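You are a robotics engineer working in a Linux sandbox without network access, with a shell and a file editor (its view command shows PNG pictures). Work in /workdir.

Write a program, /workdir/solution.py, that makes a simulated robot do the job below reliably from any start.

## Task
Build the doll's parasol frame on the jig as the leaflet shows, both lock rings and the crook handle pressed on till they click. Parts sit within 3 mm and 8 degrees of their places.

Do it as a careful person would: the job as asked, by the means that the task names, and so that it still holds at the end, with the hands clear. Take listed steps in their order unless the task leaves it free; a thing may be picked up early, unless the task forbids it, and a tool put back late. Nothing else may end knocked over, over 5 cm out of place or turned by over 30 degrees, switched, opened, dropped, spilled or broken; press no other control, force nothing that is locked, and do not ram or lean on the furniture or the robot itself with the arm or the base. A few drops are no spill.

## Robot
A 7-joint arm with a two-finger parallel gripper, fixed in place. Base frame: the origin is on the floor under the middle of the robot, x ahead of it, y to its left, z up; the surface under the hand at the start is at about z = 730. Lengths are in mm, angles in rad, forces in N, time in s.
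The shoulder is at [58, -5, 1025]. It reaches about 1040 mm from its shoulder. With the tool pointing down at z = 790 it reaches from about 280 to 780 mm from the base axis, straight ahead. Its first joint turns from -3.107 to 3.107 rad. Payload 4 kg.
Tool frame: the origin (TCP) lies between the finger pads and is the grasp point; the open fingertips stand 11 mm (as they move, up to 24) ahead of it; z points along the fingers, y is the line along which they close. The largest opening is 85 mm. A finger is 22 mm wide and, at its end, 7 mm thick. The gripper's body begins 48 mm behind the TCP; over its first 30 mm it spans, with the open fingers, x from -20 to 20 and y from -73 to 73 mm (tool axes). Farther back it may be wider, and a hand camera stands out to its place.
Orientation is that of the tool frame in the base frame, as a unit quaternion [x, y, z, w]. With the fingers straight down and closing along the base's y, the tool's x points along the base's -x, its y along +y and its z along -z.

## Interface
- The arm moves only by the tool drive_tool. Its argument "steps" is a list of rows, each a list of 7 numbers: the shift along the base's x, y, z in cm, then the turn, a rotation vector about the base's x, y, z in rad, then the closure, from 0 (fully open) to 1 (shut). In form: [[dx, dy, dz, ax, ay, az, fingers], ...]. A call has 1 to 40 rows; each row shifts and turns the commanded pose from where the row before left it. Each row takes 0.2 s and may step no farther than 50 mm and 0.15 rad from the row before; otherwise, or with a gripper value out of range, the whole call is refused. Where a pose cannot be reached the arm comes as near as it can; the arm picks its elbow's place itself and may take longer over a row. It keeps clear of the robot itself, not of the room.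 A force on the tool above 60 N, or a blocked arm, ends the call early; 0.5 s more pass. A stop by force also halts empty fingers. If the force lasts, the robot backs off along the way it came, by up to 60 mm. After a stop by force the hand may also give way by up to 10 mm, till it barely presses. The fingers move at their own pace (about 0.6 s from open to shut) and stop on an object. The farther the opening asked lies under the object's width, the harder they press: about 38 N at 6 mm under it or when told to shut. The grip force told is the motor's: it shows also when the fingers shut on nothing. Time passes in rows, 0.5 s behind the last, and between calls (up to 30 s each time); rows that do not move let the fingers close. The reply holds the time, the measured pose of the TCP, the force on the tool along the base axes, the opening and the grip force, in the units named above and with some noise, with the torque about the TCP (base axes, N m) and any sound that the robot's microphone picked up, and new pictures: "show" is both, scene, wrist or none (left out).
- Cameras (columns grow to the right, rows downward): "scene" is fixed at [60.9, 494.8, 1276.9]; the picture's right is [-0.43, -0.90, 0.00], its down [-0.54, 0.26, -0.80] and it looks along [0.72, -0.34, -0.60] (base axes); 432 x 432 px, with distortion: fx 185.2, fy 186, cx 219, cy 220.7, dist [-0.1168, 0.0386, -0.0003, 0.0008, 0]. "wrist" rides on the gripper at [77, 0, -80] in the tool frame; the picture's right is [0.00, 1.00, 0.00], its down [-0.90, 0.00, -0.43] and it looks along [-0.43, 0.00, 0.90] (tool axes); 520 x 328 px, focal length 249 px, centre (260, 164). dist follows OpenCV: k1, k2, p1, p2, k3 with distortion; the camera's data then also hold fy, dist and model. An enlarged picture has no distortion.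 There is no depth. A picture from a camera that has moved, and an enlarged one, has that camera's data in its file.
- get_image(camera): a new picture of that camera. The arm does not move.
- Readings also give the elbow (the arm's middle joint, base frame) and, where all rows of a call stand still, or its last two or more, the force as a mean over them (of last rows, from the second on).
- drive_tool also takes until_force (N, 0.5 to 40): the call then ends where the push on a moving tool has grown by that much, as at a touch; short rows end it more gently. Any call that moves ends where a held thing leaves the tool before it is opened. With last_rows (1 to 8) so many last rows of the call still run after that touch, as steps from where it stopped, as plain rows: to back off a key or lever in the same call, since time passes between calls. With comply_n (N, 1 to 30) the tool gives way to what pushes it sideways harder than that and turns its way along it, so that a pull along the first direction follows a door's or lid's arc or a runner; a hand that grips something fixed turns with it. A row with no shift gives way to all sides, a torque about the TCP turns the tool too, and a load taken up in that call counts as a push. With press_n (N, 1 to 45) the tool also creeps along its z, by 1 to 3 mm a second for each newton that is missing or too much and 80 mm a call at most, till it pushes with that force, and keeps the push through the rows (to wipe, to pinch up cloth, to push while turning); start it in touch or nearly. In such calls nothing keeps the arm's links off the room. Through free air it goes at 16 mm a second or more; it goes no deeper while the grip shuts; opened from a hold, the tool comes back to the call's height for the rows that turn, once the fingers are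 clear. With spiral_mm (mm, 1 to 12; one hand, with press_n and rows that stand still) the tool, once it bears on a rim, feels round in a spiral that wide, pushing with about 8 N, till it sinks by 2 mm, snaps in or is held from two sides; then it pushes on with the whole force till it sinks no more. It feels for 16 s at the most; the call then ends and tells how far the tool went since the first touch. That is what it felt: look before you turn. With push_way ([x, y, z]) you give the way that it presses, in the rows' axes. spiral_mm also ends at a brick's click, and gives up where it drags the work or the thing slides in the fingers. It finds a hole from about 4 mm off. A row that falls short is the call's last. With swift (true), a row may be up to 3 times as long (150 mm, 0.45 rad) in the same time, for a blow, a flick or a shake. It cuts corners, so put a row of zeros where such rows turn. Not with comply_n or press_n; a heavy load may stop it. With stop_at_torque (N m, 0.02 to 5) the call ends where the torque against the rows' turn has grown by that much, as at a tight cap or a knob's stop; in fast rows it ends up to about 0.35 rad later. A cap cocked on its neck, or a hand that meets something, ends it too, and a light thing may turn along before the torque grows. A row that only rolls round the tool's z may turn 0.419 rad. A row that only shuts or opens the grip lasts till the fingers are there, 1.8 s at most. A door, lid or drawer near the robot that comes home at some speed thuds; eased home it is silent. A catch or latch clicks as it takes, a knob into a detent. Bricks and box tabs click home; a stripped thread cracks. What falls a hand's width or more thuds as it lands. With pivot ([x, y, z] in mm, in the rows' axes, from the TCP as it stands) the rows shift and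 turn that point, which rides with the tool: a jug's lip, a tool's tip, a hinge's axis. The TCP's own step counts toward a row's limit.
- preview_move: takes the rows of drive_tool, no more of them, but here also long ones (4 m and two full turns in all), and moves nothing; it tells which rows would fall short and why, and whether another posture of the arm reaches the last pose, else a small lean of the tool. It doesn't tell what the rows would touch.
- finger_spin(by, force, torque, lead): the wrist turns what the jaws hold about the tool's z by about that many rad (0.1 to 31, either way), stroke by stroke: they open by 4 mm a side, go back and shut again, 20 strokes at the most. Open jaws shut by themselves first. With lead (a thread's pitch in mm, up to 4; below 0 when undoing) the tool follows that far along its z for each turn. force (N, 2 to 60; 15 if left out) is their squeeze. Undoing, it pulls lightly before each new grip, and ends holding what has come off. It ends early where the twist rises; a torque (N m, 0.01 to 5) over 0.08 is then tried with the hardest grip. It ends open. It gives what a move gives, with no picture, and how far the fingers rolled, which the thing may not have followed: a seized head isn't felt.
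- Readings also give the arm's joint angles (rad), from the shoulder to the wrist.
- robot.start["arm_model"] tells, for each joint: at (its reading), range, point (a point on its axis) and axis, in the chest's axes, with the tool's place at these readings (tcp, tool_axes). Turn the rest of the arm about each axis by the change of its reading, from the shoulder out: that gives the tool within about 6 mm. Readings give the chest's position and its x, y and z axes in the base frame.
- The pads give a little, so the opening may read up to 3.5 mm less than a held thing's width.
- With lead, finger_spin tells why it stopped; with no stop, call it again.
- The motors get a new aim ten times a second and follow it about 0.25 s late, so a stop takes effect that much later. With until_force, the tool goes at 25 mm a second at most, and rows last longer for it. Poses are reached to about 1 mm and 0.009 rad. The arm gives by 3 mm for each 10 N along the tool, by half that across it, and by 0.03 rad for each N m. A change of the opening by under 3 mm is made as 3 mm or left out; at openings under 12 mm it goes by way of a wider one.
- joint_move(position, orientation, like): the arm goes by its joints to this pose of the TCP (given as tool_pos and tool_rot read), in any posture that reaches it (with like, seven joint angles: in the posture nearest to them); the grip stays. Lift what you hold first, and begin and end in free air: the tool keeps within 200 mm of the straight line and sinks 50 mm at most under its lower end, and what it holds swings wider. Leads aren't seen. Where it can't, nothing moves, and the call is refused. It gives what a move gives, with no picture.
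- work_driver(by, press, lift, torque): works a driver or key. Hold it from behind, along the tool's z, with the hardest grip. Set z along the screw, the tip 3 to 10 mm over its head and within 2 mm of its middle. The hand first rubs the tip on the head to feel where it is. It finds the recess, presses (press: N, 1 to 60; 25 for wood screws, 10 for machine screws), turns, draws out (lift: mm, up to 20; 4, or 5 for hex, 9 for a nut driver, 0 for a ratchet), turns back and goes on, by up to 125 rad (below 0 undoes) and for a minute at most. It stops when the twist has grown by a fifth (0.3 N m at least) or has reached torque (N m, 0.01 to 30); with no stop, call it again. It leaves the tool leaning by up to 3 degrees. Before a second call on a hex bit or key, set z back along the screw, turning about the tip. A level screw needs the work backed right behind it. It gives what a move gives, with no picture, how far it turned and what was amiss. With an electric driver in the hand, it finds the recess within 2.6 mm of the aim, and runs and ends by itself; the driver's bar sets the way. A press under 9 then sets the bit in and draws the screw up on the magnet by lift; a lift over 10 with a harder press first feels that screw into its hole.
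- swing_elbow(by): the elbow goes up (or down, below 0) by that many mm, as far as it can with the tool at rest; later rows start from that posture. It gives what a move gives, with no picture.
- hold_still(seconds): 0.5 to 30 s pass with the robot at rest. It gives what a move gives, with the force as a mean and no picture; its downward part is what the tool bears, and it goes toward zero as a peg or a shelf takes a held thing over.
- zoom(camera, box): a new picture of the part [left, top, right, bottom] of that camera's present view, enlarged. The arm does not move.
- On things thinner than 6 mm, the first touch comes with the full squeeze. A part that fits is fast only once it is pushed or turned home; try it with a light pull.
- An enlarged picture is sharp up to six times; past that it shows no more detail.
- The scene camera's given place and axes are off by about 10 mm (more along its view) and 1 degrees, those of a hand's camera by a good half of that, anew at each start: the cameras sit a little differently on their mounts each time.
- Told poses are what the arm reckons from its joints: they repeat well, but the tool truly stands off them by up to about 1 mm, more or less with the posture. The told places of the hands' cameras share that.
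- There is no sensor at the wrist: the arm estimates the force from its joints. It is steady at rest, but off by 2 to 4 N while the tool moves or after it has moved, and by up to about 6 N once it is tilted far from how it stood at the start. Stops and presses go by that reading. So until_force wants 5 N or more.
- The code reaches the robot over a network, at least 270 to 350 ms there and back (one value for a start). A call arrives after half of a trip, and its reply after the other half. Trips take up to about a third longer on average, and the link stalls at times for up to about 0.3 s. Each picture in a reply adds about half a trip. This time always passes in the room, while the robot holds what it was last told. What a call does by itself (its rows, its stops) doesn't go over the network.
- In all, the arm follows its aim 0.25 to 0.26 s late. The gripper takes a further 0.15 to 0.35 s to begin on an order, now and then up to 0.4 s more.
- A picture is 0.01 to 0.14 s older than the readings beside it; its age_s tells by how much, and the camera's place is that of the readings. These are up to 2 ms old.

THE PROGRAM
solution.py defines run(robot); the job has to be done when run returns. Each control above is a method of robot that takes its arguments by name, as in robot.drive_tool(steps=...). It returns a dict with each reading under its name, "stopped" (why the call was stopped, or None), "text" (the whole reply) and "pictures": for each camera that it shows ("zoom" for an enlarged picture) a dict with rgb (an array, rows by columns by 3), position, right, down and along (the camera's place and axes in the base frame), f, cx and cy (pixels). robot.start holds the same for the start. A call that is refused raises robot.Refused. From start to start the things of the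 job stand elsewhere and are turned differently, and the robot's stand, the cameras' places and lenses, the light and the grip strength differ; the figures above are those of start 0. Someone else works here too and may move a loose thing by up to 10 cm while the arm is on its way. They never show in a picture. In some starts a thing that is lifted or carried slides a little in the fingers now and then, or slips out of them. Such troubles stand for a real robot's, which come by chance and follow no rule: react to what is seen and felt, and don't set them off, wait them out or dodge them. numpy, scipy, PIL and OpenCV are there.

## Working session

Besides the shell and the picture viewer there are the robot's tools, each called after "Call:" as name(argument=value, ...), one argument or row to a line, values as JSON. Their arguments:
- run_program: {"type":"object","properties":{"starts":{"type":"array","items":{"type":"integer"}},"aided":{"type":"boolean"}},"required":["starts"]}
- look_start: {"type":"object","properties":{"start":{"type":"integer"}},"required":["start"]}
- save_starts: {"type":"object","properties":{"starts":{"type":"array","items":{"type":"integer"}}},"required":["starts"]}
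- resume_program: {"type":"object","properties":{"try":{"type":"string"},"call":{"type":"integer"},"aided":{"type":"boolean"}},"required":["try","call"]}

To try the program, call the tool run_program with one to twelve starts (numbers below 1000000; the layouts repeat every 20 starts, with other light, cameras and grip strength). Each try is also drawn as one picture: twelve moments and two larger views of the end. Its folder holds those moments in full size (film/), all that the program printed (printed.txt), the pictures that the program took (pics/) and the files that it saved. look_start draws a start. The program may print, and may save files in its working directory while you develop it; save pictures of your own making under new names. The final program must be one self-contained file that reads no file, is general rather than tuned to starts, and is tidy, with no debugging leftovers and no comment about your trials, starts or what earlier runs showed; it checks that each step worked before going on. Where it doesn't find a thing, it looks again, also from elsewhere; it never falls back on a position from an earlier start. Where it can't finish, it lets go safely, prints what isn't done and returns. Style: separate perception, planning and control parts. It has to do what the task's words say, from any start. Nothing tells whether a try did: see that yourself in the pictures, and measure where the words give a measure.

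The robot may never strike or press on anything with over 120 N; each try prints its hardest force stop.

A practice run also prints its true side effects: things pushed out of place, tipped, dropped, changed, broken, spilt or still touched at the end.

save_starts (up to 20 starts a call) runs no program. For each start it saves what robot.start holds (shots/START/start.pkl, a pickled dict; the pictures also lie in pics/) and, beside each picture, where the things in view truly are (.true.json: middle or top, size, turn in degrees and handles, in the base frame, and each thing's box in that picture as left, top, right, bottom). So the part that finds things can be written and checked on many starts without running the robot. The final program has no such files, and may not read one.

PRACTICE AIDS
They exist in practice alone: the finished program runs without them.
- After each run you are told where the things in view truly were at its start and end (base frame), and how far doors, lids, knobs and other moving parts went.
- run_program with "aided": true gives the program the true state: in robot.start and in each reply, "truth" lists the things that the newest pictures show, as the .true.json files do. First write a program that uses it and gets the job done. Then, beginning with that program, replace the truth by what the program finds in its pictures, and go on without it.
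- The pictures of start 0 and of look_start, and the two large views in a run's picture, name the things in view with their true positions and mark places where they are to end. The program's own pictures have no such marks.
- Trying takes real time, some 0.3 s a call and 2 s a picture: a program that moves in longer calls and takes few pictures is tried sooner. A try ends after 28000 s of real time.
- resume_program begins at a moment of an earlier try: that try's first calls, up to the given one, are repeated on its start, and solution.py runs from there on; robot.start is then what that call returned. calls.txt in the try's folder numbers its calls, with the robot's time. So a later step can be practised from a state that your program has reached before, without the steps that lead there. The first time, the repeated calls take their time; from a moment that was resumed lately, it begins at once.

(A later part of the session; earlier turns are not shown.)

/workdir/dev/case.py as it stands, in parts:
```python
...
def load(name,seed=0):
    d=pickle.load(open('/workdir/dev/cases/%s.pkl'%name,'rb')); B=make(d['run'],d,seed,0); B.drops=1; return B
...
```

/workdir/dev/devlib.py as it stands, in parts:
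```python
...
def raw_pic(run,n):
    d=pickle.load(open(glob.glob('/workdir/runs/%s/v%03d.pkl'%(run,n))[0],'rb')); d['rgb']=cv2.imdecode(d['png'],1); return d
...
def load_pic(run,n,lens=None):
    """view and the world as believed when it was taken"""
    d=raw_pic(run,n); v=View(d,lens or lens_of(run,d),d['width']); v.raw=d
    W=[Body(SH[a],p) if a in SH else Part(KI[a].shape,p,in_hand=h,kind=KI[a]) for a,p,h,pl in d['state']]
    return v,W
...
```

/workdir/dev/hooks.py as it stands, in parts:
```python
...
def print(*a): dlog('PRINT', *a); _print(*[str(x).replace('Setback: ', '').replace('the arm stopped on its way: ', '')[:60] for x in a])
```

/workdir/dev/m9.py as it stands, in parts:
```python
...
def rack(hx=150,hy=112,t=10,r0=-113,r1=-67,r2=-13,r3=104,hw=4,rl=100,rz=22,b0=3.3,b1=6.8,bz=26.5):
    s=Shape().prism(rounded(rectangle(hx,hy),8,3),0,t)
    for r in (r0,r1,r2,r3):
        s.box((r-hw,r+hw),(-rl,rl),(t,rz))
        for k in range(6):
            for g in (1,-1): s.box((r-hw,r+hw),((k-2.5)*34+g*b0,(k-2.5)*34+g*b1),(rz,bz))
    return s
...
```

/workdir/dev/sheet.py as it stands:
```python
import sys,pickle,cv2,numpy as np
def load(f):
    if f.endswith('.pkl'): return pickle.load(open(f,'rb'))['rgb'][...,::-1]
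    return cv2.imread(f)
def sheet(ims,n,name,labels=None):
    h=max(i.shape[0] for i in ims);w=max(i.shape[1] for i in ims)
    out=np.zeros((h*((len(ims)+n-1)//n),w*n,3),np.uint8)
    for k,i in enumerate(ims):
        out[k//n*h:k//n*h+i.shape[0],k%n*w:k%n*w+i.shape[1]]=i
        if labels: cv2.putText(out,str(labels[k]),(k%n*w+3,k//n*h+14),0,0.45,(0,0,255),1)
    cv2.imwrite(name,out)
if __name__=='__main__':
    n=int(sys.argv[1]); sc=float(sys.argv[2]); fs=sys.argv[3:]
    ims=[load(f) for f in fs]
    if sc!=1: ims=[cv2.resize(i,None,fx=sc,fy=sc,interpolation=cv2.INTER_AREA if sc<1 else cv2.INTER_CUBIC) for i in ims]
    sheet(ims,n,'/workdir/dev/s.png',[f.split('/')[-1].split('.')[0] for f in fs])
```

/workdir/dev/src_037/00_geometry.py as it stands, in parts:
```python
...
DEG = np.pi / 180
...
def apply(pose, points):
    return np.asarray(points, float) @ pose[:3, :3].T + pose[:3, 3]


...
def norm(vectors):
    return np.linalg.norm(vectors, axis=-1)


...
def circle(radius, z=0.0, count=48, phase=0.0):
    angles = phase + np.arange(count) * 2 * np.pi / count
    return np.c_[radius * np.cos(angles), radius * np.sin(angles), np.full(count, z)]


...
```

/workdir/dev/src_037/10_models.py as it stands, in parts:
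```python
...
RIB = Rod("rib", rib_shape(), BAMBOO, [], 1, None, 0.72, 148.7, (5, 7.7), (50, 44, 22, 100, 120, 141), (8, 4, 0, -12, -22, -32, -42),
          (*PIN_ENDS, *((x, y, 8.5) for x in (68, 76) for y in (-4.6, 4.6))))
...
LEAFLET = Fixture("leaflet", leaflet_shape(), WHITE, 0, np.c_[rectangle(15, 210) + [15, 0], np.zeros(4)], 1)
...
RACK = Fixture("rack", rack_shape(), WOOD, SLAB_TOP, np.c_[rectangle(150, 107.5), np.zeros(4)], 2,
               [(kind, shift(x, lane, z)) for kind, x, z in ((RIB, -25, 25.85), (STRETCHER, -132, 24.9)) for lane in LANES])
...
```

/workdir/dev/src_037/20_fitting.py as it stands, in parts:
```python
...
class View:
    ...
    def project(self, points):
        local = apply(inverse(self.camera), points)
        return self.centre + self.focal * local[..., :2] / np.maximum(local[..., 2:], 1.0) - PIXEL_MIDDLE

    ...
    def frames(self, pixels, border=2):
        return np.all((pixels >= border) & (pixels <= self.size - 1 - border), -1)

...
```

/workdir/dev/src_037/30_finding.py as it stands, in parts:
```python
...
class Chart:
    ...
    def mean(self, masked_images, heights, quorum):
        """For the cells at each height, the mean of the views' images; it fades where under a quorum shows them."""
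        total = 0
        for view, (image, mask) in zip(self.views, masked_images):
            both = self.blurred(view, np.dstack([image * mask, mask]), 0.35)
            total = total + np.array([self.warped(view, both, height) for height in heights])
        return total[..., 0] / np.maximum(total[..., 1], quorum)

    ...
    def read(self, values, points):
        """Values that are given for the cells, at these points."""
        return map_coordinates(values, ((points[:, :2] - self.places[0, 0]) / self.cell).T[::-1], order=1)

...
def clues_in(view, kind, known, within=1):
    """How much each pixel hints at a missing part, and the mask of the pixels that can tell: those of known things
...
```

View /workdir/dev/s.png

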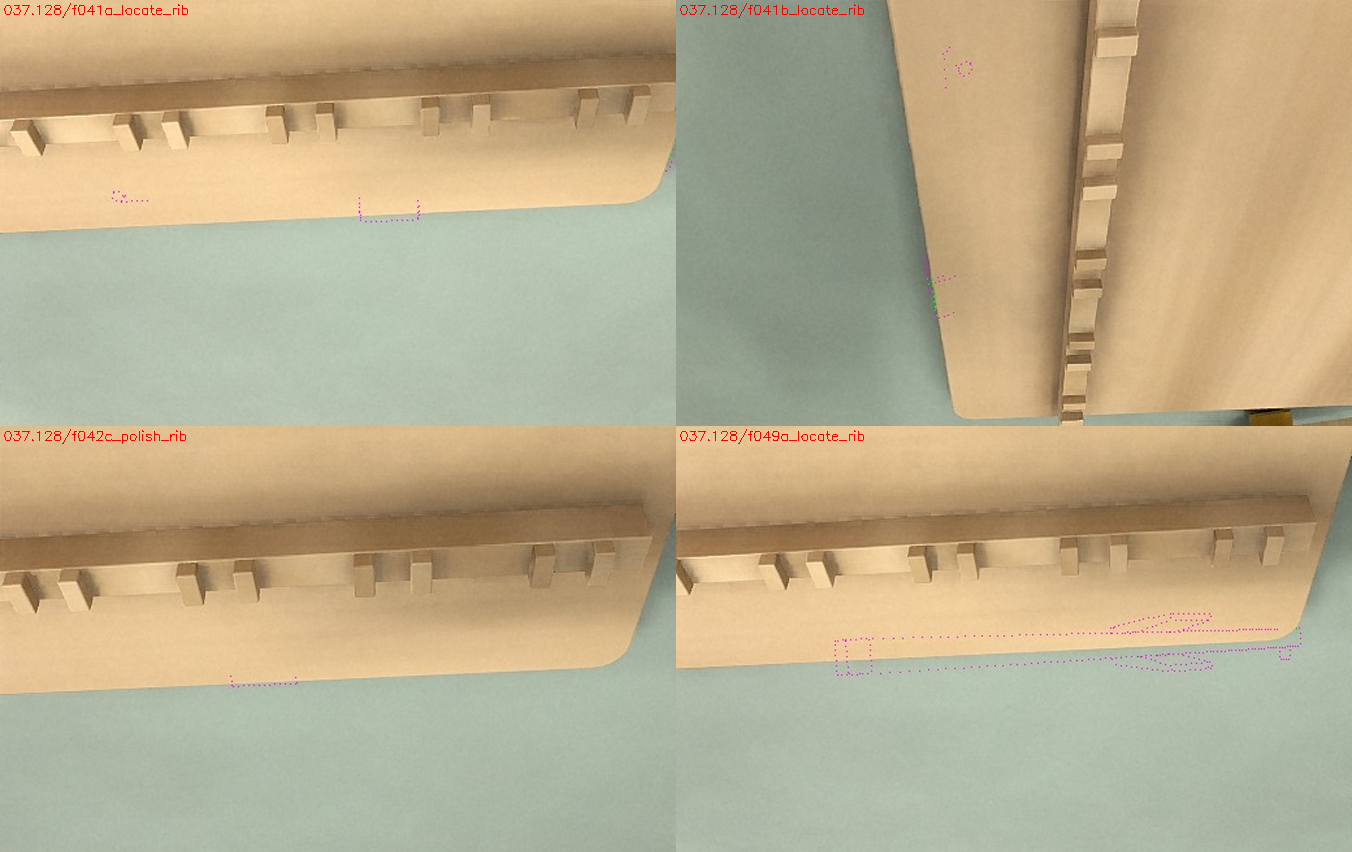

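```bash
cd /workdir && sed -n 1,182p src/30_finding.py; sed -n 208,289p src/30_finding.py
```

```text
# ======================================================================================
# Perception: finding things
# ======================================================================================

LEVEL_STEP = 7.0
COLOUR_WEIGHT = 0.35
FIXTURE_SCORE = 0.45


class Chart:
    """A square of the table as the views show it, redrawn as from straight above in cells."""

    def __init__(self, views, middle, half, cell):
        self.views, self.cell = views, cell
        steps = np.arange(-int(half / cell), int(half / cell)) * cell
        self.places = np.stack(np.meshgrid(steps, steps), -1) + middle[:2]
        self.masks = [view.uncovered() for view in views]
        self.slopes = functools.cache(self._slopes)

    def mapping(self, view, height, finer=1):
        """The homography from the cells at this height, each split so many times, to the view's pixels."""
        size = self.cell / finer
        x, y = self.places[0, 0] - (self.cell - size) / 2
        return view.matrix @ inverse(view.camera)[:3] @ [[size, 0, x], [0, size, y], [0, 0, TABLE_Z + height], [0, 0, 1]]

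    def warped(self, view, image, height, finer=1):
        size = finer * len(self.places)
        return cv2.warpPerspective(image, self.mapping(view, height, finer), (size, size),
                                   flags=cv2.INTER_LINEAR | cv2.WARP_INVERSE_MAP)

    def blurred(self, view, image, share):
        """The view's image, blurred over this share of a cell."""
        scale = view.focal / (view.eye[2] - TABLE_Z)
        return cv2.GaussianBlur(image, (0, 0), max(share * self.cell * scale, 0.3))

    def mean(self, masked_images, heights, quorum):
        """For the cells at each height, the mean of the views' images; it fades where under a quorum shows them."""
        total = 0
        for view, (image, mask) in zip(self.views, masked_images):
            both = self.blurred(view, np.dstack([image * mask, mask]), 0.35)
            total = total + np.array([self.warped(view, both, height) for height in heights])
        return total[..., 0] / np.maximum(total[..., 1], quorum)

    def colours(self, colour, height):
        return self.mean([(view.likeness(colour), mask) for view, mask in zip(self.views, self.masks)], [height], 0.5)[0]

    def _slopes(self, level):
        """For eight directions, how well an edge across that direction shows in each cell at this level."""
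        total = 0
        for view, mask in zip(self.views, self.masks):
            tone = self.warped(view, self.blurred(view, view.tone, 0.3), level * LEVEL_STEP, 2)
            shown = cv2.erode(self.warped(view, mask, level * LEVEL_STEP), np.ones((5, 5)))
            dx, dy = cv2.Scharr(tone, -1, 1, 0) / 32, cv2.Scharr(tone, -1, 0, 1) / 32
            xx, yy, xy = (dx * dx).sum(2), (dy * dy).sum(2), (dx * dy).sum(2)
            strength, angle = (xx + yy) / (xx + yy + 0.25 ** 2), 0.5 * np.arctan2(2 * xy, xx - yy)
            maps = np.array([cv2.resize(strength * np.cos(angle - k * np.pi / 8) ** 8, shown.shape, interpolation=cv2.INTER_AREA)
                             for k in range(8)], np.float32)
            total = total + (maps - maps.mean(0)) * shown / len(self.views)
        return total

    def footprint(self, points, grown=0.0):
        """The cells that the convex outline of these points covers."""
        mask = np.zeros(self.places.shape[:2], np.uint8)
        outline = cv2.convexHull(np.round(16 * (points[:, :2] - self.places[0, 0]) / self.cell).astype(np.int32))
        cv2.fillConvexPoly(mask, outline, 1, shift=4)
        if grown:
            cv2.polylines(mask, [outline], True, 1, 2 * round(grown / self.cell), shift=4)
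        return mask

    def find_fixture(self, fixture):
        """The score and the pose with which the fixture's patch best covers its colour, with table top around it."""
        colours = self.colours(fixture.colour, fixture.level) - self.colours(TABLE_TOP, fixture.level)
        stencil, matches = Chart([], np.zeros(2), norm(fixture.patch).max() + 40, self.cell), []
        for yaw in np.arange(0, 2 * np.pi / fixture.turns, 2.5 * DEG):
            patch, whole = apply(turn_z(yaw), fixture.patch), apply(turn_z(yaw), fixture.shape.corners)
            inside = stencil.footprint(patch)
            around = stencil.footprint(patch, 20) & ~inside & ~stencil.footprint(whole)
            score = cv2.filter2D(colours, -1, inside / inside.sum() - around / around.sum(), borderType=cv2.BORDER_CONSTANT)
            matches.append((score.max() / 2, level_pose([*self.places.reshape(-1, 2)[score.argmax()], TABLE_Z], yaw)))
        return max(matches, key=lambda match: match[0])

    def table(self):
        """The cells of the table top, with all that stands on it."""
        bare = cv2.morphologyEx((self.colours(TABLE_TOP, 0) > 0.6).astype(np.uint8), cv2.MORPH_OPEN, np.ones((3, 3)))
        _, labels, stats, _ = cv2.connectedComponentsWithStats(bare)
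        large = np.flatnonzero(stats[1:, cv2.CC_STAT_AREA] * self.cell ** 2 > 100 ** 2) + 1
        return cv2.erode(self.footprint(self.places[np.isin(labels, large)]) if len(large) else bare, np.ones((3, 3)))

    def read(self, values, points):
        """Values that are given for the cells, at these points."""
        return map_coordinates(values, ((points[:, :2] - self.places[0, 0]) / self.cell).T[::-1], order=1)

    def inland(self, points):
        """How far these points are from the table's edge."""
        return self.read(self._edge_distances, points) * self.cell

    def _edge_distances(self):
        return cv2.distanceTransform(self.table, cv2.DIST_L2, 5)

    def table_in(self, view):
        """The view's pixels that look onto the table."""
        return cv2.warpPerspective(self.table.astype(np.float32), self.mapping(view, 0), tuple(view.size))

    def spots(self, kind, clues):
        """The likeliest places of a part, with their scores, by the clues in each view."""
        heights = np.arange(4, 100 if isinstance(kind, Rod) else STICK_TOP + 20, LEVEL_STEP)
        size = min(kind.radius / 2, 12) / self.cell
        blobs = np.array([(cv2.GaussianBlur(layer, (0, 0), size) - cv2.GaussianBlur(layer, (0, 0), 3 * size)) * (1 - height / 700)
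                          for layer, height in zip(self.mean(clues, heights, 1.8), heights)])
        spots = []
        while len(spots) < 8 and blobs.max() > 0.015:
            level, row, column = np.unravel_index(blobs.argmax(), blobs.shape)
            place = np.r_[self.places[row, column], TABLE_Z + heights[level]]
            spots.append((blobs.max(), place))
            for layer, height in zip(blobs, heights):
                for view in self.views:
                    along = place + (view.eye - place) * (height - heights[level]) / (view.eye[2] - place[2])
                    cell = np.round((along[:2] - self.places[0, 0]) / self.cell).astype(int)
                    cv2.circle(layer, tuple(cell.tolist()), round((kind.radius + 15) / self.cell), 0, -1)
        return spots

    def scan(self, shape, pose, yaws, count):
        """For each yaw, the score and pose of the best match of a shape that lies as in the pose, anywhere."""
        points, angles = edges_from_above(shape, pose, count)
        levels = np.round((points[:, 2] - TABLE_Z) / LEVEL_STEP).astype(int)
        reach = int(norm(points[:, :2]).max() / self.cell) + 2
        size = len(self.places) - 2 * reach
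        matches = []
        for yaw in yaws:
            cells = np.round(apply(turn_z(yaw), points)[:, :2] / self.cell).astype(int) + reach
            ways = np.round((angles + yaw) * 8 / np.pi).astype(int) % 8
            total = np.zeros((size, size), np.float32)
            for (x, y), way, level in zip(cells, ways, levels):
                total += self.slopes(level)[way, y:y + size, x:x + size]
            y, x = np.unravel_index(total.argmax(), total.shape)
            matches.append((total[y, x] / len(points), shift(*self.places[y + reach, x + reach]) @ turn_z(yaw) @ pose))
        return matches


def edges_from_above(shape, pose, count):
    """So many points on the edges that show from above, and the bearings of the edges' normals."""
    eye = apply(inverse(pose), pose[:3, 3] + 1e4 * UP)
    edges = shape.outline(eye)
    along = np.diff(apply(pose, edges), axis=1)[:, 0]
    ends = np.cumsum(norm(along[:, :2]) * (np.abs(along[:, 2]) < 2 * norm(along[:, :2])))
    marks = (np.arange(6 * count) + 0.5) * ends[-1] / (6 * count)
    which = np.searchsorted(ends, marks)
    points = edges[which, 1] - ((ends[which] - marks) / norm(along[which, :2]))[:, None] * np.diff(edges[which], axis=1)[:, 0]
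    keep = np.flatnonzero(~shape.hides(points, eye, -0.02))
    keep = keep[np.linspace(0, len(keep) - 1, count).astype(int)]
    return apply(pose, points[keep]), bearing(along[which[keep]].T) + np.pi / 2


def clues_in(view, kind, known, within=1):
    """How much each pixel hints at a missing part, and the mask of the pixels that can tell: those of known things
    with its colour can't. Its brass, or any odd colour, counts only off all known things; thin seams don't count."""
    oddness = np.maximum(1 - sum(map(view.likeness, (TABLE_TOP, WOOD, BLUE))), 0)
    slight = sum(view.likeness(colour) for colour, _, _ in kind.paint[1:]) + 0.15 * oddness
    hints = np.minimum(view.likeness(kind.colour) + slight * view.uncovered(known), 1.15)
    alike = [body for body in known if not isinstance(body, Part) or any(paint[0] == kind.colour for paint in body.kind.paint)]
    return cv2.morphologyEx(hints, cv2.MORPH_OPEN, np.ones((2, 2))), view.uncovered(alike) * within


def colour_match(kind, pose, views, others=()):
    """How well the views show the part's colours where it would be, from 0 to 1; hidden points count as a half."""
    match = 0.0
    for colour, points, weight in kind.paint:
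        points, values = apply(pose, points), [0.5]
        for view in views:
            pixels = view.project(points)
            shown = view.frames(pixels)
            if others:
                shown[shown] = ~view.hidden(points[shown], others)
            values += list(view.likeness(colour)[tuple(np.round(pixels[shown]).astype(int).T[::-1])])
        match += weight * np.mean(values)
    return match




def poses_on_bar(kind, ends):
    """The ways in which a rod may lie between two ends: either way round, and rolled by any angle."""
    rolls = np.arange(0, 360 if kind.flip_height is None else 180, 22.5) * DEG
    return [(0.0, level_pose(ends.mean(0), bearing(along)) @ turn_y(-np.arcsin(along[2])) @ turn_x(roll) @ shift(-kind.middle[0]))
            for along in (unit(ends[1] - ends[0]), unit(ends[0] - ends[1])) for roll in rolls]


def poses_near(kind, views, place):
    """Poses, with their scores, in which the part's edges match the views: on the table or at about the place's height."""
    cell = 1.0 + kind.radius / 60
    chart = Chart(views, place, 1.7 * kind.radius + 24, cell)
    yaws = np.arange(0, 2 * np.pi, min(15 * DEG, 2 * cell / kind.radius) if kind.turns == 1 else 15 * DEG)
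    matches = []
    for lie in kind.lies:
        support = place[2] - TABLE_Z - apply(lie, kind.middle)[2]
        for level in {max(round(support / LEVEL_STEP) + step, 0) for step in (-2, 0, 2)} | ({0} if support < 30 else set()):
            matches += chart.scan(kind.shape, raised(lie, TABLE_Z + level * LEVEL_STEP), yaws, 70)
    return sorted(matches, key=lambda match: -match[0])[:300]


def best_trial(kind, poses, views, others):
    """The part fitted from the best of these poses, and how well it agrees with the views."""
    slack = slack_for(kind, (3, 2, 2, 0.25, 0.03, 0.03) if isinstance(kind, Rod) else (4, 4, 4, 0.12, 0.12, 0.12))
    results = []
    for pose in poses:
        trial = Part(kind.shape, pose, slack, kind=kind)
        worth = judge(trial, views, others, 2.5)
        sunk = max(TABLE_Z - apply(trial.pose, kind.shape.corners)[:, 2].min(), 0)
        trial.pose = raised(trial.pose, sunk)
        results.append((trial, worth - 0.02 * sunk ** 2))
    return max(results, key=lambda result: result[1] + 0.01 * result[0].evidence)


def mistakable(kind):
    """Sets of moves, in the part's frame, to poses that may be mistaken for the true one."""
    def about_middle(vector):
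        return shift(*kind.middle) @ turn(vector) @ shift(*-kind.middle)

    if isinstance(kind, Rod):
        slides = [shift(x) for x in np.arange(-24, 25, 4)]
        rolls = [turn_x(roll * DEG) for roll in range(0, 360 if kind.flip_height is None else 180, 30)]
        return slides + [about_middle(np.pi * UP) @ slide for slide in slides], rolls, slides[5:8]
    tilts = [about_middle(angle * DEG * axis) for angle in (-14, 14) for axis in np.eye(3)[:2 + (kind.turns > 0)]]
    flips = [about_middle([np.pi, 0, 0])] * (kind.flip_height is None)
    return [np.eye(4), *flips, *tilts], [np.eye(4), *tilts]


def polish(part, views, others):
    """The part in the pose near its present one that agrees best with the views; None if they don't show it."""
    for moves in mistakable(part.kind):
        part, worth = best_trial(part.kind, [part.pose @ move for move in moves], views, others)
    return part if worth > part.kind.agreement else None


def locate(kind, views, place, others):
    """The part as the close views show it near this place, lying in any way; None if they don't show it."""
    if isinstance(kind, Rod):
        clues = [clues_in(view, kind, [other for other in others if isinstance(other, Part)]) for view in views]
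        matches = poses_on_bar(kind, find_bar(kind, views, clues, place))
    else:
        matches = poses_near(kind, views, place)
    poses = []
    for _, pose in sorted(matches, key=lambda match: -match[0] - COLOUR_WEIGHT * colour_match(kind, match[1], views)):
        if len(poses) < 10 and all(isinstance(kind, Rod) or apart(kind, pose, other) > 5 for other in poses):
            poses.append(pose)
    part, worth = best_trial(kind, poses, views, others)
    return part if worth > 0.7 * kind.agreement else None


def follow_up(part, view, others):
    """Fits a part that may have slid a little on what it lies on. Tells whether the view shows it."""
    slack = sliding_slack(part, part.pose[2, :3], 2, 0.07)
    slides = (0, 5, -5, 10, -10) if isinstance(part.kind, Rod) else (0,)
    trials = [Part(part.shape, part.pose @ shift(slide), slack, kind=part.kind) for slide in slides]
    worths = [judge(trial, [view], [other for other in others if other is not part], 3) for trial in trials]
    best = np.argmax(worths - 0.004 * np.abs(slides))
    part.pose = trials[best].pose
    return worths[best] > part.kind.agreement
```

```bash
cd /workdir && cat dev/devlib.py
```

```text
import sys,glob,pickle,json,os,time
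sys.path.insert(0,'/workdir/dev')
from sheet import sheet
for _f in sorted(glob.glob('/workdir/src/*.py')):
    exec(compile(open(_f).read(),_f,'exec'),globals())
np.set_printoptions(precision=2,suppress=True,linewidth=170)
def overlay(v,bodies,others=(),scale=1,spacing=4,gamma=0.75,crop=None):
    im=(255*(v.rgb[...,::-1]/255.)**gamma).astype(np.uint8)
    im=cv2.resize(im,None,fx=scale,fy=scale,interpolation=cv2.INTER_CUBIC); allpx=[]
    for b in bodies:
        pts,px,n=v.edge_samples(b,[*bodies,*others],spacing)
        if not len(pts): continue
        allpx.append(px)
        w,s=v.steps(px,n,3); ok=(s*np.exp(-0.5*w**2)).max(1)>0.3
        for p,o in zip(px,ok):
            q=np.round((p+0.5)*scale-0.5).astype(int)
            im[max(q[1],0):q[1]+1+(scale>1),max(q[0],0):q[0]+1+(scale>1)]=(0,255,0) if o else (255,0,255)
    if crop and allpx:
        c=(np.vstack(allpx).min(0)+np.vstack(allpx).max(0))/2*scale; h=np.array(crop)//2
        c=np.clip(c,h,np.maximum(np.array(im.shape[1::-1])-h,h)).astype(int); im=im[c[1]-h[1]:c[1]+h[1],c[0]-h[0]:c[0]+h[0]]
    return im
SH={f.name:f.shape for f in FIXTURES}
KI={k.name.replace(' ',''):k for k in (NOTCH,RUNNER,RING,SLEEVE,CUP,COLLAR,CROOK,RIB,STRETCHER)}
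def raw_pic(run,n):
    d=pickle.load(open(glob.glob('/workdir/runs/%s/v%03d.pkl'%(run,n))[0],'rb')); d['rgb']=cv2.imdecode(d['png'],1); return d
_TONE={}
def lens_of(run,d):
    L=Lens()
    if 'lens' in d: L.pose,L.told_places,L.table_tone=d['lens'][0],[d['lens'][1]],d['lens'][2]
    else: L.pose,L.told_places=inverse(NOMINAL_MOUNT)@d['mount'],[np.zeros(6)]
    if L.table_tone is None:
        if run not in _TONE:
            L.balance([View(raw_pic(run,k),L,85) for k in range(1,8) if glob.glob('/workdir/runs/%s/v%03d.pkl'%(run,k))]); _TONE[run]=L.table_tone
        L.table_tone=_TONE[run]
    return L
def load_pic(run,n,lens=None):
    """view and the world as believed when it was taken"""
    d=raw_pic(run,n); v=View(d,lens or lens_of(run,d),d['width']); v.raw=d
    W=[Body(SH[a],p) if a in SH else Part(KI[a].shape,p,in_hand=h,kind=KI[a]) for a,p,h,pl in d['state']]
    return v,W
def D6(a,b): return twist_between(a,b)*[1,1,1,57.3,57.3,57.3]
```

```bash
cd /workdir && cat > dev/t1.py <<'E'
from devlib import *
run='037_start128'; ims=[]
for n in (42,43,44):
    v,W=load_pic(run,n)
    known=[b for b in W if isinstance(b,Part) or b.shape is LEAFLET.shape]
    h,m=clues_in(v,RIB,known)
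    a=v.rgb[...,::-1].copy(); p=v.project(np.array([[552,608,741.]]))[0].astype(int); cv2.circle(a,tuple(p.tolist()),12,(255,0,255),1)
    ims.append(np.vstack([a,cv2.cvtColor((np.clip(h*m,0,1)*255).astype(np.uint8),cv2.COLOR_GRAY2BGR)]))
cv2.imwrite('/workdir/dev/s.png',np.hstack(ims))
print(v.lens.table_tone)
E
cd dev && python3 t1.py
```

```text
[ 5.18 -0.06 -0.14]
```

View /workdir/dev/s.png

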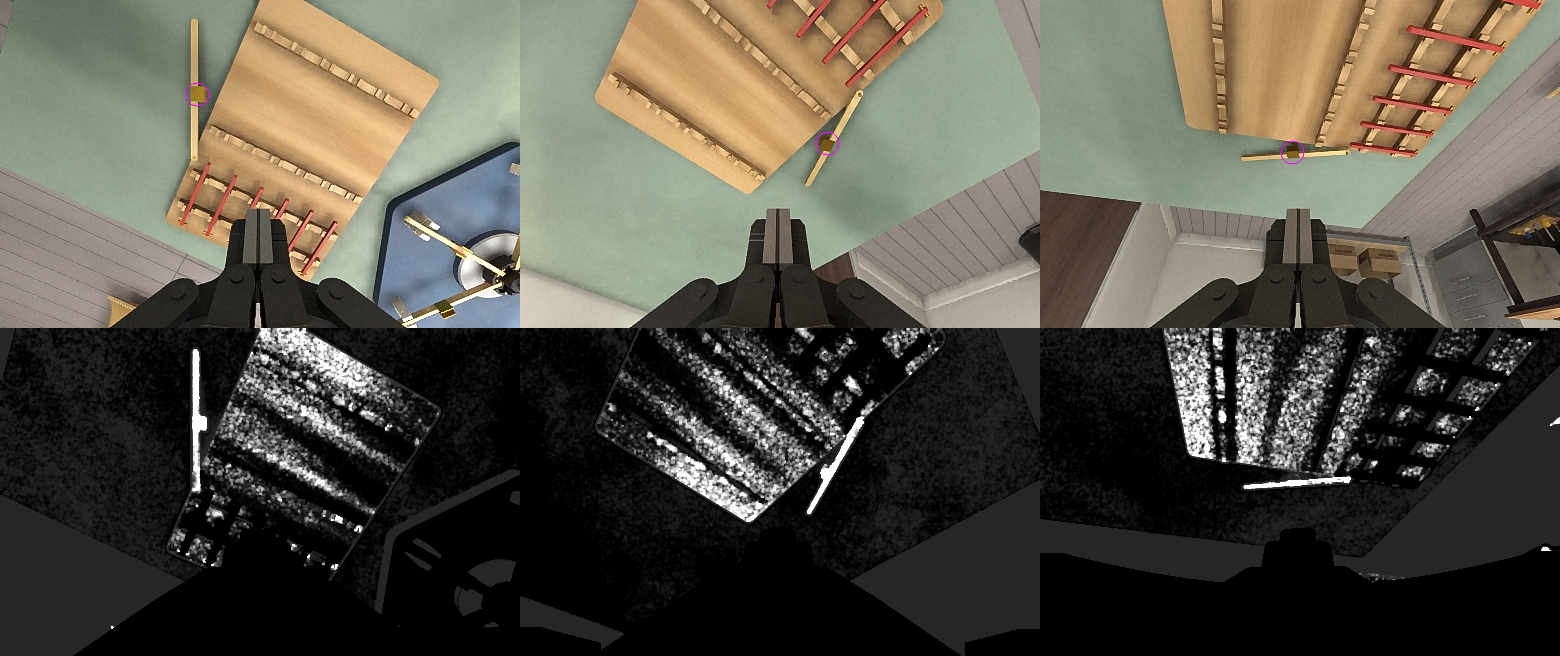

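```bash
cd /workdir && cat > dev/t1.py <<'E'
from devlib import *
import re
for r in sorted(glob.glob('/workdir/runs/02[5-7]_*')+glob.glob('/workdir/runs/03[27]_*')):
    run=r.split('/')[-1]
    # first picture whose state has ribs
    for n in range(10,16):
        d=raw_pic(run,n)
        if any(s[0]=='rib' for s in d['state']): break
    v0,W=load_pic(run,n); out=[]
    ribs=[b for b in W if getattr(b,'kind',None) is RIB]; rack=[b for b in W if b.shape is RACK.shape][0]
    for k in (n-1,):
        v,_=load_pic(run,k,v0.lens)
        def st(pts):
            px=v.project(pts); px=np.round(px[v.frames(px)]).astype(int)
            b,h,c=[t[px[:,1],px[:,0]] for t in v.tint]
            return '%5.2f %3.0f %3.0f %3.0f %.2f burnt%.1f'%(np.median(b),*np.percentile(h/DEG,[10,50,90]),np.median(c),np.mean(v.rgb[px[:,1],px[:,0],0]>248))
        pr=np.vstack([apply(b.pose,np.array([[x,0,3.8] for x in [*range(10,58,3),*range(86,140,3)]])) for b in ribs])
        pw=apply(rack.pose,np.array([[x,y,12] for x in [*range(5,95,5),120,130,140] for y in (-68,-34,0,34,68)]))
        out+=['rib',st(pr),'| wood',st(pw)]
    print(run,*out,v.lens.table_tone)
E
cd dev && python3 t1.py
```

```text
025_start11 rib  0.21  -7   4  19 0.34 burnt0.9 | wood -0.15  27  29  33 0.40 burnt0.1 [ 5.18 -0.08 -0.15]
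025_start4 rib  0.21   6  16  19 0.32 burnt0.0 | wood -0.18  29  30  34 0.39 burnt0.0 [ 5.09 -0.11 -0.13]
025_start5 rib  0.22  21  22  23 0.36 burnt0.0 | wood -0.21  30  33  36 0.40 burnt0.0 [ 4.88 -0.08 -0.14]
025_start6 rib  0.15  -1  11  21 0.33 burnt1.0 | wood -0.23  29  33  37 0.37 burnt0.0 [ 5.18 -0.05 -0.19]
025_start8 rib  0.16  16  20  22 0.35 burnt0.0 | wood -0.24  29  30  35 0.39 burnt0.0 [ 5.02 -0.06 -0.13]
025_start9 rib  0.23  19  21  22 0.35 burnt0.0 | wood -0.17  29  31  35 0.39 burnt0.0 [ 5.   -0.12 -0.1 ]
026_start12 rib  0.24  18  19  21 0.38 burnt0.0 | wood -0.18  26  30  34 0.41 burnt0.0 [ 4.79 -0.12 -0.16]
026_start13 rib  0.21  19  21  22 0.36 burnt0.2 | wood -0.19  29  31  35 0.39 burnt0.0 [ 5.02 -0.04 -0.17]
026_start14 rib  0.18  20  22  23 0.36 burnt0.0 | wood -0.24  30  33  36 0.40 burnt0.0 [ 4.94 -0.12 -0.1 ]
026_start16 rib  0.14  21  22  23 0.38 burnt0.0 | wood -0.26  30  32  35 0.40 burnt0.0 [ 4.94 -0.15 -0.05]
026_start18 rib  0.11  17  19  20 0.36 burnt0.0 | wood -0.29  29  31  35 0.38 burnt0.0 [ 4.98 -0.08 -0.14]
026_start19 rib  0.16  14  19  21 0.36 burnt0.0 | wood -0.22  28  30  34 0.41 burnt0.0 [ 4.84 -0.12 -0.08]
027_start0 rib  0.22  19  22  23 0.35 burnt0.1 | wood -0.19  30  32  36 0.39 burnt0.0 [ 5.04 -0.09 -0.11]
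027_start10 rib  0.19  17  20  22 0.35 burnt0.0 | wood -0.23  28  31  35 0.40 burnt0.0 [ 4.9  -0.08 -0.14]
027_start12 rib  0.23  18  19  21 0.38 burnt0.0 | wood -0.18  26  30  34 0.41 burnt0.0 [ 4.79 -0.12 -0.16]
027_start18 rib  0.11  17  19  20 0.36 burnt0.0 | wood -0.29  29  32  35 0.38 burnt0.0 [ 4.98 -0.08 -0.14]
027_start3 rib  0.28  14  20  22 0.35 burnt0.3 | wood -0.13  29  31  36 0.38 burnt0.0 [ 5.05 -0.1  -0.06]
027_start7 rib  0.14  20  21  23 0.35 burnt0.0 | wood -0.29  30  33  36 0.40 burnt0.0 [ 4.76 -0.07 -0.13]
032_start101 rib  0.25  21  22  23 0.36 burnt0.0 | wood -0.16  30  33  36 0.39 burnt0.0 [ 4.9  -0.12 -0.05]
032_start102 rib  0.19  11  19  21 0.36 burnt0.4 | wood -0.20  28  30  34 0.40 burnt0.0 [ 5.13 -0.1  -0.12]
032_start104 rib  0.25  16  19  21 0.34 burnt0.2 | wood -0.15  29  30  35 0.39 burnt0.0 [ 5.   -0.03 -0.12]
032_start105 rib  0.14  20  21  23 0.35 burnt0.2 | wood -0.27  30  32  35 0.39 burnt0.0 [ 5.18 -0.16 -0.07]
032_start106 rib  0.27   0   8  20 0.33 burnt0.7 | wood -0.21  29  31  36 0.43 burnt0.0 [ 5.13 -0.11 -0.14]
032_start108 rib  0.28  -3  11  20 0.33 burnt0.9 | wood -0.10  28  30  34 0.39 burnt0.0 [ 5.1  -0.09 -0.13]
032_start109 rib  0.17  21  22  24 0.36 burnt0.0 | wood -0.26  31  34  36 0.39 burnt0.0 [ 4.9 -0.1 -0.1]
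032_start111 rib  0.17  14  19  21 0.36 burnt0.0 | wood -0.23  28  30  35 0.40 burnt0.0 [ 4.98 -0.05 -0.14]
032_start113 rib  0.25  21  23  25 0.35 burnt0.0 | wood -0.15  30  33  37 0.39 burnt0.0 [ 4.93 -0.12 -0.11]
032_start114 rib  0.32   8  19  21 0.35 burnt0.5 | wood -0.09  28  31  35 0.39 burnt0.0 [ 4.97 -0.07 -0.19]
032_start115 rib  0.20  19  21  23 0.35 burnt0.0 | wood -0.20  28  32  36 0.39 burnt0.0 [ 4.96 -0.07 -0.14]
032_start117 rib  0.22  21  23  24 0.35 burnt0.0 | wood -0.20  30  33  36 0.39 burnt0.0 [ 4.96 -0.11 -0.08]
037_start120 rib  0.29  21  23  24 0.35 burnt0.0 | wood -0.12  31  33  36 0.39 burnt0.0 [ 4.8  -0.13 -0.1 ]
037_start123 rib  0.23  15  21  22 0.37 burnt0.2 | wood -0.17  29  31  35 0.40 burnt0.0 [ 5.09 -0.13 -0.09]
037_start126 rib  0.14  11  18  21 0.34 burnt0.1 | wood -0.27  27  30  35 0.39 burnt0.0 [ 5.11 -0.03 -0.15]
037_start127 rib  0.17  16  19  22 0.35 burnt0.0 | wood -0.23  29  30  34 0.39 burnt0.0 [ 5.06 -0.08 -0.12]
037_start128 rib  0.21 -10   7  16 0.30 burnt0.8 | wood -0.18  25  27  32 0.35 burnt0.0 [ 5.18 -0.06 -0.14]
037_start130 rib  0.24 -10   7  16 0.30 burnt0.9 | wood -0.13  25  27  32 0.35 burnt0.0 [ 5.1  -0.   -0.18]
037_start132 rib  0.18  20  23  25 0.37 burnt0.0 | wood -0.24  31  35  38 0.40 burnt0.0 [ 4.93 -0.11 -0.11]
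037_start133 rib  0.26  12  19  22 0.34 burnt0.3 | wood -0.11  29  30  35 0.38 burnt0.0 [ 5.04 -0.08 -0.11]
037_start134 rib  0.23  13  20  22 0.37 burnt0.0 | wood -0.24  30  34  37 0.41 burnt0.0 [ 4.87 -0.05 -0.17]
037_start136 rib  0.15  18  21  22 0.37 burnt0.1 | wood -0.24  29  32  35 0.39 burnt0.0 [ 5.09 -0.07 -0.11]
037_start138 rib  0.19   5  10  21 0.34 burnt0.9 | wood -0.17  28  30  35 0.39 burnt0.0 [ 5.23 -0.13 -0.09]
037_start139 rib  0.26  12  17  19 0.34 burnt0.0 | wood -0.12  27  28  33 0.38 burnt0.0 [ 4.95 -0.07 -0.1 ]
```

```bash
cd /workdir && cat > dev/searches.py <<'E'
"""recorded search episodes: run, pics, kind, truth"""
import glob,re,pickle,numpy as np
out=[]
for r in sorted(glob.glob('/workdir/runs/02[0-7]_*')+glob.glob('/workdir/runs/03[2789]_*')+glob.glob('/workdir/runs/0[4-9]*')):
    try: L=open(r+'/log.txt').read().split('\n')
    except OSError: continue
    wide=[]; last=None; fresh=False
    for l in L:
        m=re.match(r'\s+pic(\d+) #\d+ zoom ([\d.]+)',l)
        if '>> overview' in l or '>> recover' in l or 'track_jig jig' in l: wide=[]
        if m and m.group(2)=='1.0': wide.append(int(m.group(1))); fresh=True
        m=re.match(r'>> identify (rib|stretcher)',l)
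        if m and fresh and len(wide)>=3:
            fresh=False; kind=m.group(1); T={}
            for n in wide:
                d=pickle.load(open(r+'/v%03d.pkl'%n,'rb'))
                for t in d.get('truth') or []:
                    if t['name'].endswith(kind): T[tuple(t['centre'])]=t
            known=[p[:3,3]+p[:3,0]*(72 if kind=='rib' else 42) for a,p,h,pl in d['state'] if a==kind]
            T=[t for c,t in T.items() if all(np.linalg.norm(np.array(c)-k)>9 for k in known)]
            if T: out.append((r.split('/')[-1],wide[:],kind,T[0]['centre'],T[0]['yaw']))
pickle.dump(out,open('/workdir/dev/searches.pkl','wb'))
for o in out: print(o)
E
python3 dev/searches.py
```

```text
('021_start3', [37, 38, 39], 'rib', [171.0, 727.0, 757.0], 69.0)
('021_start3', [45, 46, 47], 'rib', [462.0, 499.0, 778.0], 15.0)
('021_start3', [51, 52, 53], 'rib', [462.0, 499.0, 778.0], 15.0)
('022_start0', [70, 71, 72], 'stretcher', [467.0, -354.0, 733.0], -180.0)
('022_start10', [33, 34, 35], 'rib', [589.0, 473.0, 760.0], -6.0)
('022_start2', [64, 65, 66], 'stretcher', [462.0, -320.0, 733.0], -180.0)
('022_start6', [232, 233, 234], 'stretcher', [510.0, -422.0, 739.0], -90.0)
('022_start6', [275, 276, 277], 'stretcher', [510.0, -422.0, 739.0], -90.0)
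('022_start6', [296, 297, 298], 'stretcher', [586.0, -342.0, 739.0], -90.0)
('022_start7', [62, 63, 64], 'stretcher', [638.0, 15.0, 733.0], 0.0)
('022_start7', [69, 70, 71], 'stretcher', [709.0, -28.0, 733.0], 0.0)
('023_start0', [43, 44, 45], 'rib', [551.0, 31.0, 778.0], -90.0)
('023_start0', [61, 62, 63], 'rib', [484.0, 211.0, 759.0], 132.0)
('023_start0', [104, 105, 106], 'stretcher', [656.0, 243.0, 733.0], -19.0)
('023_start0', [113, 114, 115], 'stretcher', [659.0, 242.0, 733.0], -16.0)
('023_start0', [129, 130, 131], 'stretcher', [458.0, 401.0, 758.0], 28.0)
('023_start0', [147, 148, 149], 'stretcher', [350.0, 361.0, 734.0], -89.0)
('023_start0', [154, 155, 156, 157, 158], 'stretcher', [350.0, 361.0, 734.0], -89.0)
('023_start0', [163, 164, 165], 'stretcher', [350.0, 361.0, 734.0], -89.0)
('023_start0', [172, 173, 174], 'stretcher', [350.0, 361.0, 734.0], -89.0)
('023_start0', [181, 182, 183], 'stretcher', [350.0, 361.0, 734.0], -89.0)
('023_start0', [191, 192, 193], 'stretcher', [349.0, 361.0, 734.0], -89.0)
('023_start0', [198, 199, 200, 201, 202], 'stretcher', [349.0, 361.0, 734.0], -89.0)
('023_start0', [207, 208, 209], 'stretcher', [566.0, 617.0, 3.0], -112.0)
('023_start0', [214, 215, 216, 217, 218], 'stretcher', [566.0, 617.0, 3.0], -112.0)
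('023_start0', [223, 224, 225, 226, 227], 'stretcher', [566.0, 617.0, 3.0], -112.0)
('023_start0', [235, 236, 237, 238, 239], 'stretcher', [566.0, 617.0, 3.0], -112.0)
('023_start0', [247, 248, 249], 'stretcher', [566.0, 617.0, 3.0], -112.0)
('023_start0', [254, 255, 256, 257, 258], 'stretcher', [566.0, 617.0, 3.0], -112.0)
('023_start0', [263, 264, 265, 266, 267], 'stretcher', [566.0, 617.0, 3.0], -112.0)
('023_start0', [274, 275, 276, 277, 278], 'stretcher', [566.0, 617.0, 3.0], -112.0)
('023_start15', [36, 37, 38], 'rib', [152.0, 698.0, 762.0], 50.0)
('023_start15', [119, 120, 121], 'stretcher', [206.0, 539.0, 733.0], 59.0)
('023_start15', [136, 137, 138], 'stretcher', [195.0, 546.0, 733.0], 31.0)
('023_start15', [146, 147, 148], 'stretcher', [-11.0, 560.0, 741.0], 11.0)
('023_start3', [35, 36, 37], 'rib', [223.0, 715.0, 764.0], 57.0)
('023_start3', [115, 116, 117], 'stretcher', [149.0, 598.0, 755.0], 53.0)
('023_start3', [122, 123, 124], 'stretcher', [148.0, 598.0, 757.0], 59.0)
('023_start3', [131, 132, 133], 'stretcher', [303.0, 653.0, 733.0], 3.0)
('023_start3', [150, 151, 152], 'stretcher', [43.0, 657.0, 755.0], 44.0)
('023_start3', [155, 156, 157, 158, 159], 'stretcher', [43.0, 657.0, 755.0], 44.0)
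('023_start3', [164, 165, 166], 'stretcher', [40.0, 651.0, 755.0], 47.0)
('023_start6', [38, 39, 40], 'rib', [249.0, 222.0, 8.0], 157.0)
('023_start6', [45, 46, 47, 48, 49], 'rib', [249.0, 222.0, 8.0], 157.0)
('023_start6', [54, 55, 56, 57], 'rib', [249.0, 222.0, 8.0], 157.0)
('023_start6', [64, 65, 66, 67, 68], 'rib', [249.0, 222.0, 8.0], 157.0)
('023_start6', [86, 87, 88], 'rib', [664.0, 267.0, 746.0], 22.0)
('023_start6', [96, 97, 98, 99, 100], 'rib', [249.0, 222.0, 8.0], 157.0)
('023_start6', [105, 106, 107, 108], 'rib', [249.0, 222.0, 8.0], 157.0)
('023_start6', [115, 116, 117, 118], 'rib', [249.0, 222.0, 8.0], 157.0)
('023_start6', [130, 131, 132], 'rib', [665.0, 266.0, 746.0], 20.0)
('023_start6', [140, 141, 142, 143], 'rib', [249.0, 222.0, 8.0], 157.0)
('023_start6', [148, 149, 150, 151], 'rib', [249.0, 222.0, 8.0], 157.0)
('023_start6', [158, 159, 160, 161, 162], 'rib', [249.0, 222.0, 8.0], 157.0)
('023_start6', [172, 173, 174], 'rib', [543.0, -217.0, 761.0], -83.0)
('023_start6', [186, 187, 188, 189, 190], 'rib', [249.0, 222.0, 8.0], 157.0)
('023_start6', [195, 196, 197, 198], 'rib', [249.0, 222.0, 8.0], 157.0)
('023_start6', [205, 206, 207, 208, 209], 'rib', [249.0, 222.0, 8.0], 157.0)
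('023_start6', [222, 223, 224], 'rib', [615.0, -385.0, 735.0], -60.0)
('023_start6', [234, 235, 236, 237, 238], 'rib', [249.0, 222.0, 8.0], 157.0)
('023_start6', [243, 244, 245, 246], 'rib', [249.0, 222.0, 8.0], 157.0)
('023_start6', [253, 254, 255, 256, 257], 'rib', [249.0, 222.0, 8.0], 157.0)
('023_start6', [282, 283, 284], 'rib', [249.0, 222.0, 8.0], 157.0)
('023_start6', [289, 290, 291, 292, 293], 'rib', [249.0, 222.0, 8.0], 157.0)
('023_start6', [298, 299, 300, 301], 'rib', [249.0, 222.0, 8.0], 157.0)
('023_start6', [308, 309, 310, 311, 312], 'rib', [249.0, 222.0, 8.0], 157.0)
('023_start6', [321, 322, 323], 'rib', [249.0, 222.0, 8.0], 157.0)
('023_start6', [330, 331, 332, 333, 334], 'rib', [249.0, 222.0, 8.0], 157.0)
('023_start6', [339, 340, 341, 342], 'rib', [249.0, 222.0, 8.0], 157.0)
('023_start6', [349, 350, 351, 352, 353], 'rib', [249.0, 222.0, 8.0], 157.0)
('023_start6', [362, 363, 364], 'rib', [249.0, 222.0, 8.0], 157.0)
('023_start6', [369, 370, 371, 372], 'rib', [249.0, 222.0, 8.0], 157.0)
('023_start6', [377, 378, 379, 380], 'rib', [249.0, 222.0, 8.0], 157.0)
('023_start6', [387, 388, 389, 390], 'rib', [249.0, 222.0, 8.0], 157.0)
('023_start6', [399, 400, 401], 'rib', [249.0, 222.0, 8.0], 157.0)
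('023_start6', [408, 409, 410, 411], 'rib', [249.0, 222.0, 8.0], 157.0)
('023_start6', [416, 417, 418, 419], 'rib', [249.0, 222.0, 8.0], 157.0)
('023_start6', [426, 427, 428, 429, 430], 'rib', [249.0, 222.0, 8.0], 157.0)
('023_start6', [439, 440, 441], 'rib', [249.0, 222.0, 8.0], 157.0)
('023_start6', [446, 447, 448, 449, 450], 'rib', [249.0, 222.0, 8.0], 157.0)
('023_start6', [455, 456, 457, 458], 'rib', [249.0, 222.0, 8.0], 157.0)
('023_start6', [465, 466, 467, 468, 469], 'rib', [249.0, 222.0, 8.0], 157.0)
('023_start6', [478, 479, 480], 'rib', [249.0, 222.0, 8.0], 157.0)
('023_start6', [485, 486, 487, 488, 489], 'rib', [249.0, 222.0, 8.0], 157.0)
('023_start6', [494, 495, 496, 497], 'rib', [249.0, 222.0, 8.0], 157.0)
('023_start6', [504, 505, 506, 507, 508], 'rib', [249.0, 222.0, 8.0], 157.0)
('023_start6', [517, 518, 519], 'rib', [249.0, 222.0, 8.0], 157.0)
('023_start6', [524, 525, 526, 527, 528], 'rib', [249.0, 222.0, 8.0], 157.0)
('023_start6', [533, 534, 535, 536], 'rib', [249.0, 222.0, 8.0], 157.0)
('023_start6', [543, 544, 545, 546, 547], 'rib', [249.0, 222.0, 8.0], 157.0)
('024_start3', [1, 2, 3, 4, 5, 6, 7, 8, 10, 11], 'stretcher', [39.0, 679.0, 755.0], 55.0)
('025_start5', [84, 85, 86], 'stretcher', [506.0, 144.0, 801.0], -150.0)
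('025_start5', [91, 92, 93, 94, 95], 'stretcher', [506.0, 144.0, 801.0], -150.0)
('025_start5', [102, 103, 104], 'stretcher', [506.0, 144.0, 801.0], -150.0)
('025_start5', [109, 110, 111, 112, 113], 'stretcher', [506.0, 144.0, 801.0], -150.0)
('025_start5', [122, 123, 124], 'stretcher', [506.0, 144.0, 801.0], -150.0)
('025_start5', [130, 131, 132, 133, 134], 'stretcher', [506.0, 144.0, 801.0], -150.0)
('025_start5', [146, 147, 148], 'stretcher', [506.0, 144.0, 801.0], -150.0)
('025_start5', [153, 154, 155, 156, 157], 'stretcher', [506.0, 144.0, 801.0], -150.0)
('025_start5', [171, 172, 173], 'stretcher', [506.0, 144.0, 801.0], -150.0)
('025_start8', [64, 65, 66], 'stretcher', [597.0, 144.0, 801.0], -30.0)
('025_start8', [71, 72, 73, 74, 75], 'stretcher', [597.0, 144.0, 801.0], -30.0)
('025_start8', [100, 101, 102], 'stretcher', [585.0, 156.0, 785.0], -18.0)
('025_start8', [109, 110, 111, 112, 113], 'stretcher', [585.0, 156.0, 785.0], -18.0)
('025_start8', [133, 134, 135], 'stretcher', [585.0, 156.0, 785.0], -19.0)
('025_start8', [140, 141, 142, 143, 144], 'stretcher', [585.0, 156.0, 785.0], -19.0)
('025_start8', [159, 160, 161], 'stretcher', [458.0, 386.0, 755.0], -176.0)
('025_start8', [167, 168, 169, 170, 171], 'stretcher', [458.0, 386.0, 755.0], -176.0)
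('025_start8', [184, 185, 186], 'stretcher', [585.0, 156.0, 785.0], -19.0)
('025_start8', [192, 193, 194, 195, 196], 'stretcher', [585.0, 156.0, 785.0], -19.0)
('025_start8', [206, 207, 208], 'stretcher', [458.0, 386.0, 755.0], -176.0)
('025_start8', [214, 215, 216, 217, 218], 'stretcher', [458.0, 386.0, 755.0], -176.0)
('026_start14', [56, 57, 58], 'stretcher', [450.0, 406.0, 755.0], 9.0)
('027_start10', [44, 45, 46], 'rib', [503.0, 421.0, 763.0], -15.0)
('027_start12', [70, 71, 72], 'stretcher', [77.0, 612.0, 755.0], 46.0)
('027_start12', [80, 81, 82], 'stretcher', [68.0, 622.0, 755.0], 43.0)
('027_start18', [86, 87, 88], 'stretcher', [476.0, 580.0, 755.0], 2.0)
('027_start3', [74, 75, 76], 'stretcher', [66.0, 632.0, 755.0], 53.0)
('032_start102', [40, 41, 42], 'rib', [610.0, 408.0, 747.0], 51.0)
('032_start102', [71, 72, 73], 'stretcher', [482.0, 406.0, 756.0], -3.0)
('032_start102', [78, 79, 80], 'stretcher', [488.0, 367.0, 733.0], 16.0)
('032_start102', [97, 98, 99], 'stretcher', [484.0, 530.0, 755.0], -6.0)
('032_start117', [37, 38, 39], 'rib', [247.0, 598.0, 738.0], 47.0)
('037_start120', [42, 43, 44], 'rib', [547.0, 518.0, 752.0], -13.0)
('037_start120', [54, 55, 56, 57, 58], 'stretcher', [135.0, 643.0, 4.0], -132.0)
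('037_start126', [80, 81, 82], 'stretcher', [525.0, 554.0, 755.0], -12.0)
('037_start128', [42, 43, 44], 'rib', [552.0, 608.0, 741.0], 27.0)
('037_start128', [49, 50, 51, 52, 53], 'rib', [552.0, 608.0, 741.0], 27.0)
('037_start128', [59, 60, 61], 'rib', [552.0, 608.0, 741.0], 27.0)
('037_start128', [68, 69, 70, 71], 'rib', [552.0, 608.0, 741.0], 27.0)
('037_start128', [78, 79, 80], 'rib', [552.0, 608.0, 741.0], 27.0)
('037_start128', [86, 87, 88, 89], 'rib', [552.0, 608.0, 741.0], 27.0)
('037_start128', [98, 99, 100], 'rib', [552.0, 608.0, 741.0], 27.0)
('037_start128', [105, 106, 107], 'rib', [552.0, 608.0, 741.0], 27.0)
('037_start128', [116, 117, 118], 'rib', [552.0, 608.0, 741.0], 27.0)
('037_start128', [125, 126, 127, 128], 'rib', [552.0, 608.0, 741.0], 27.0)
('037_start128', [139, 140, 141], 'rib', [552.0, 608.0, 741.0], 27.0)
('037_start128', [146, 147, 148], 'rib', [552.0, 608.0, 741.0], 27.0)
('037_start128', [157, 158, 159], 'rib', [552.0, 608.0, 741.0], 27.0)
('037_start128', [164, 165, 166, 167], 'rib', [552.0, 608.0, 741.0], 27.0)
('037_start133', [27, 28, 29], 'rib', [574.0, 391.0, 760.0], -4.0)
```

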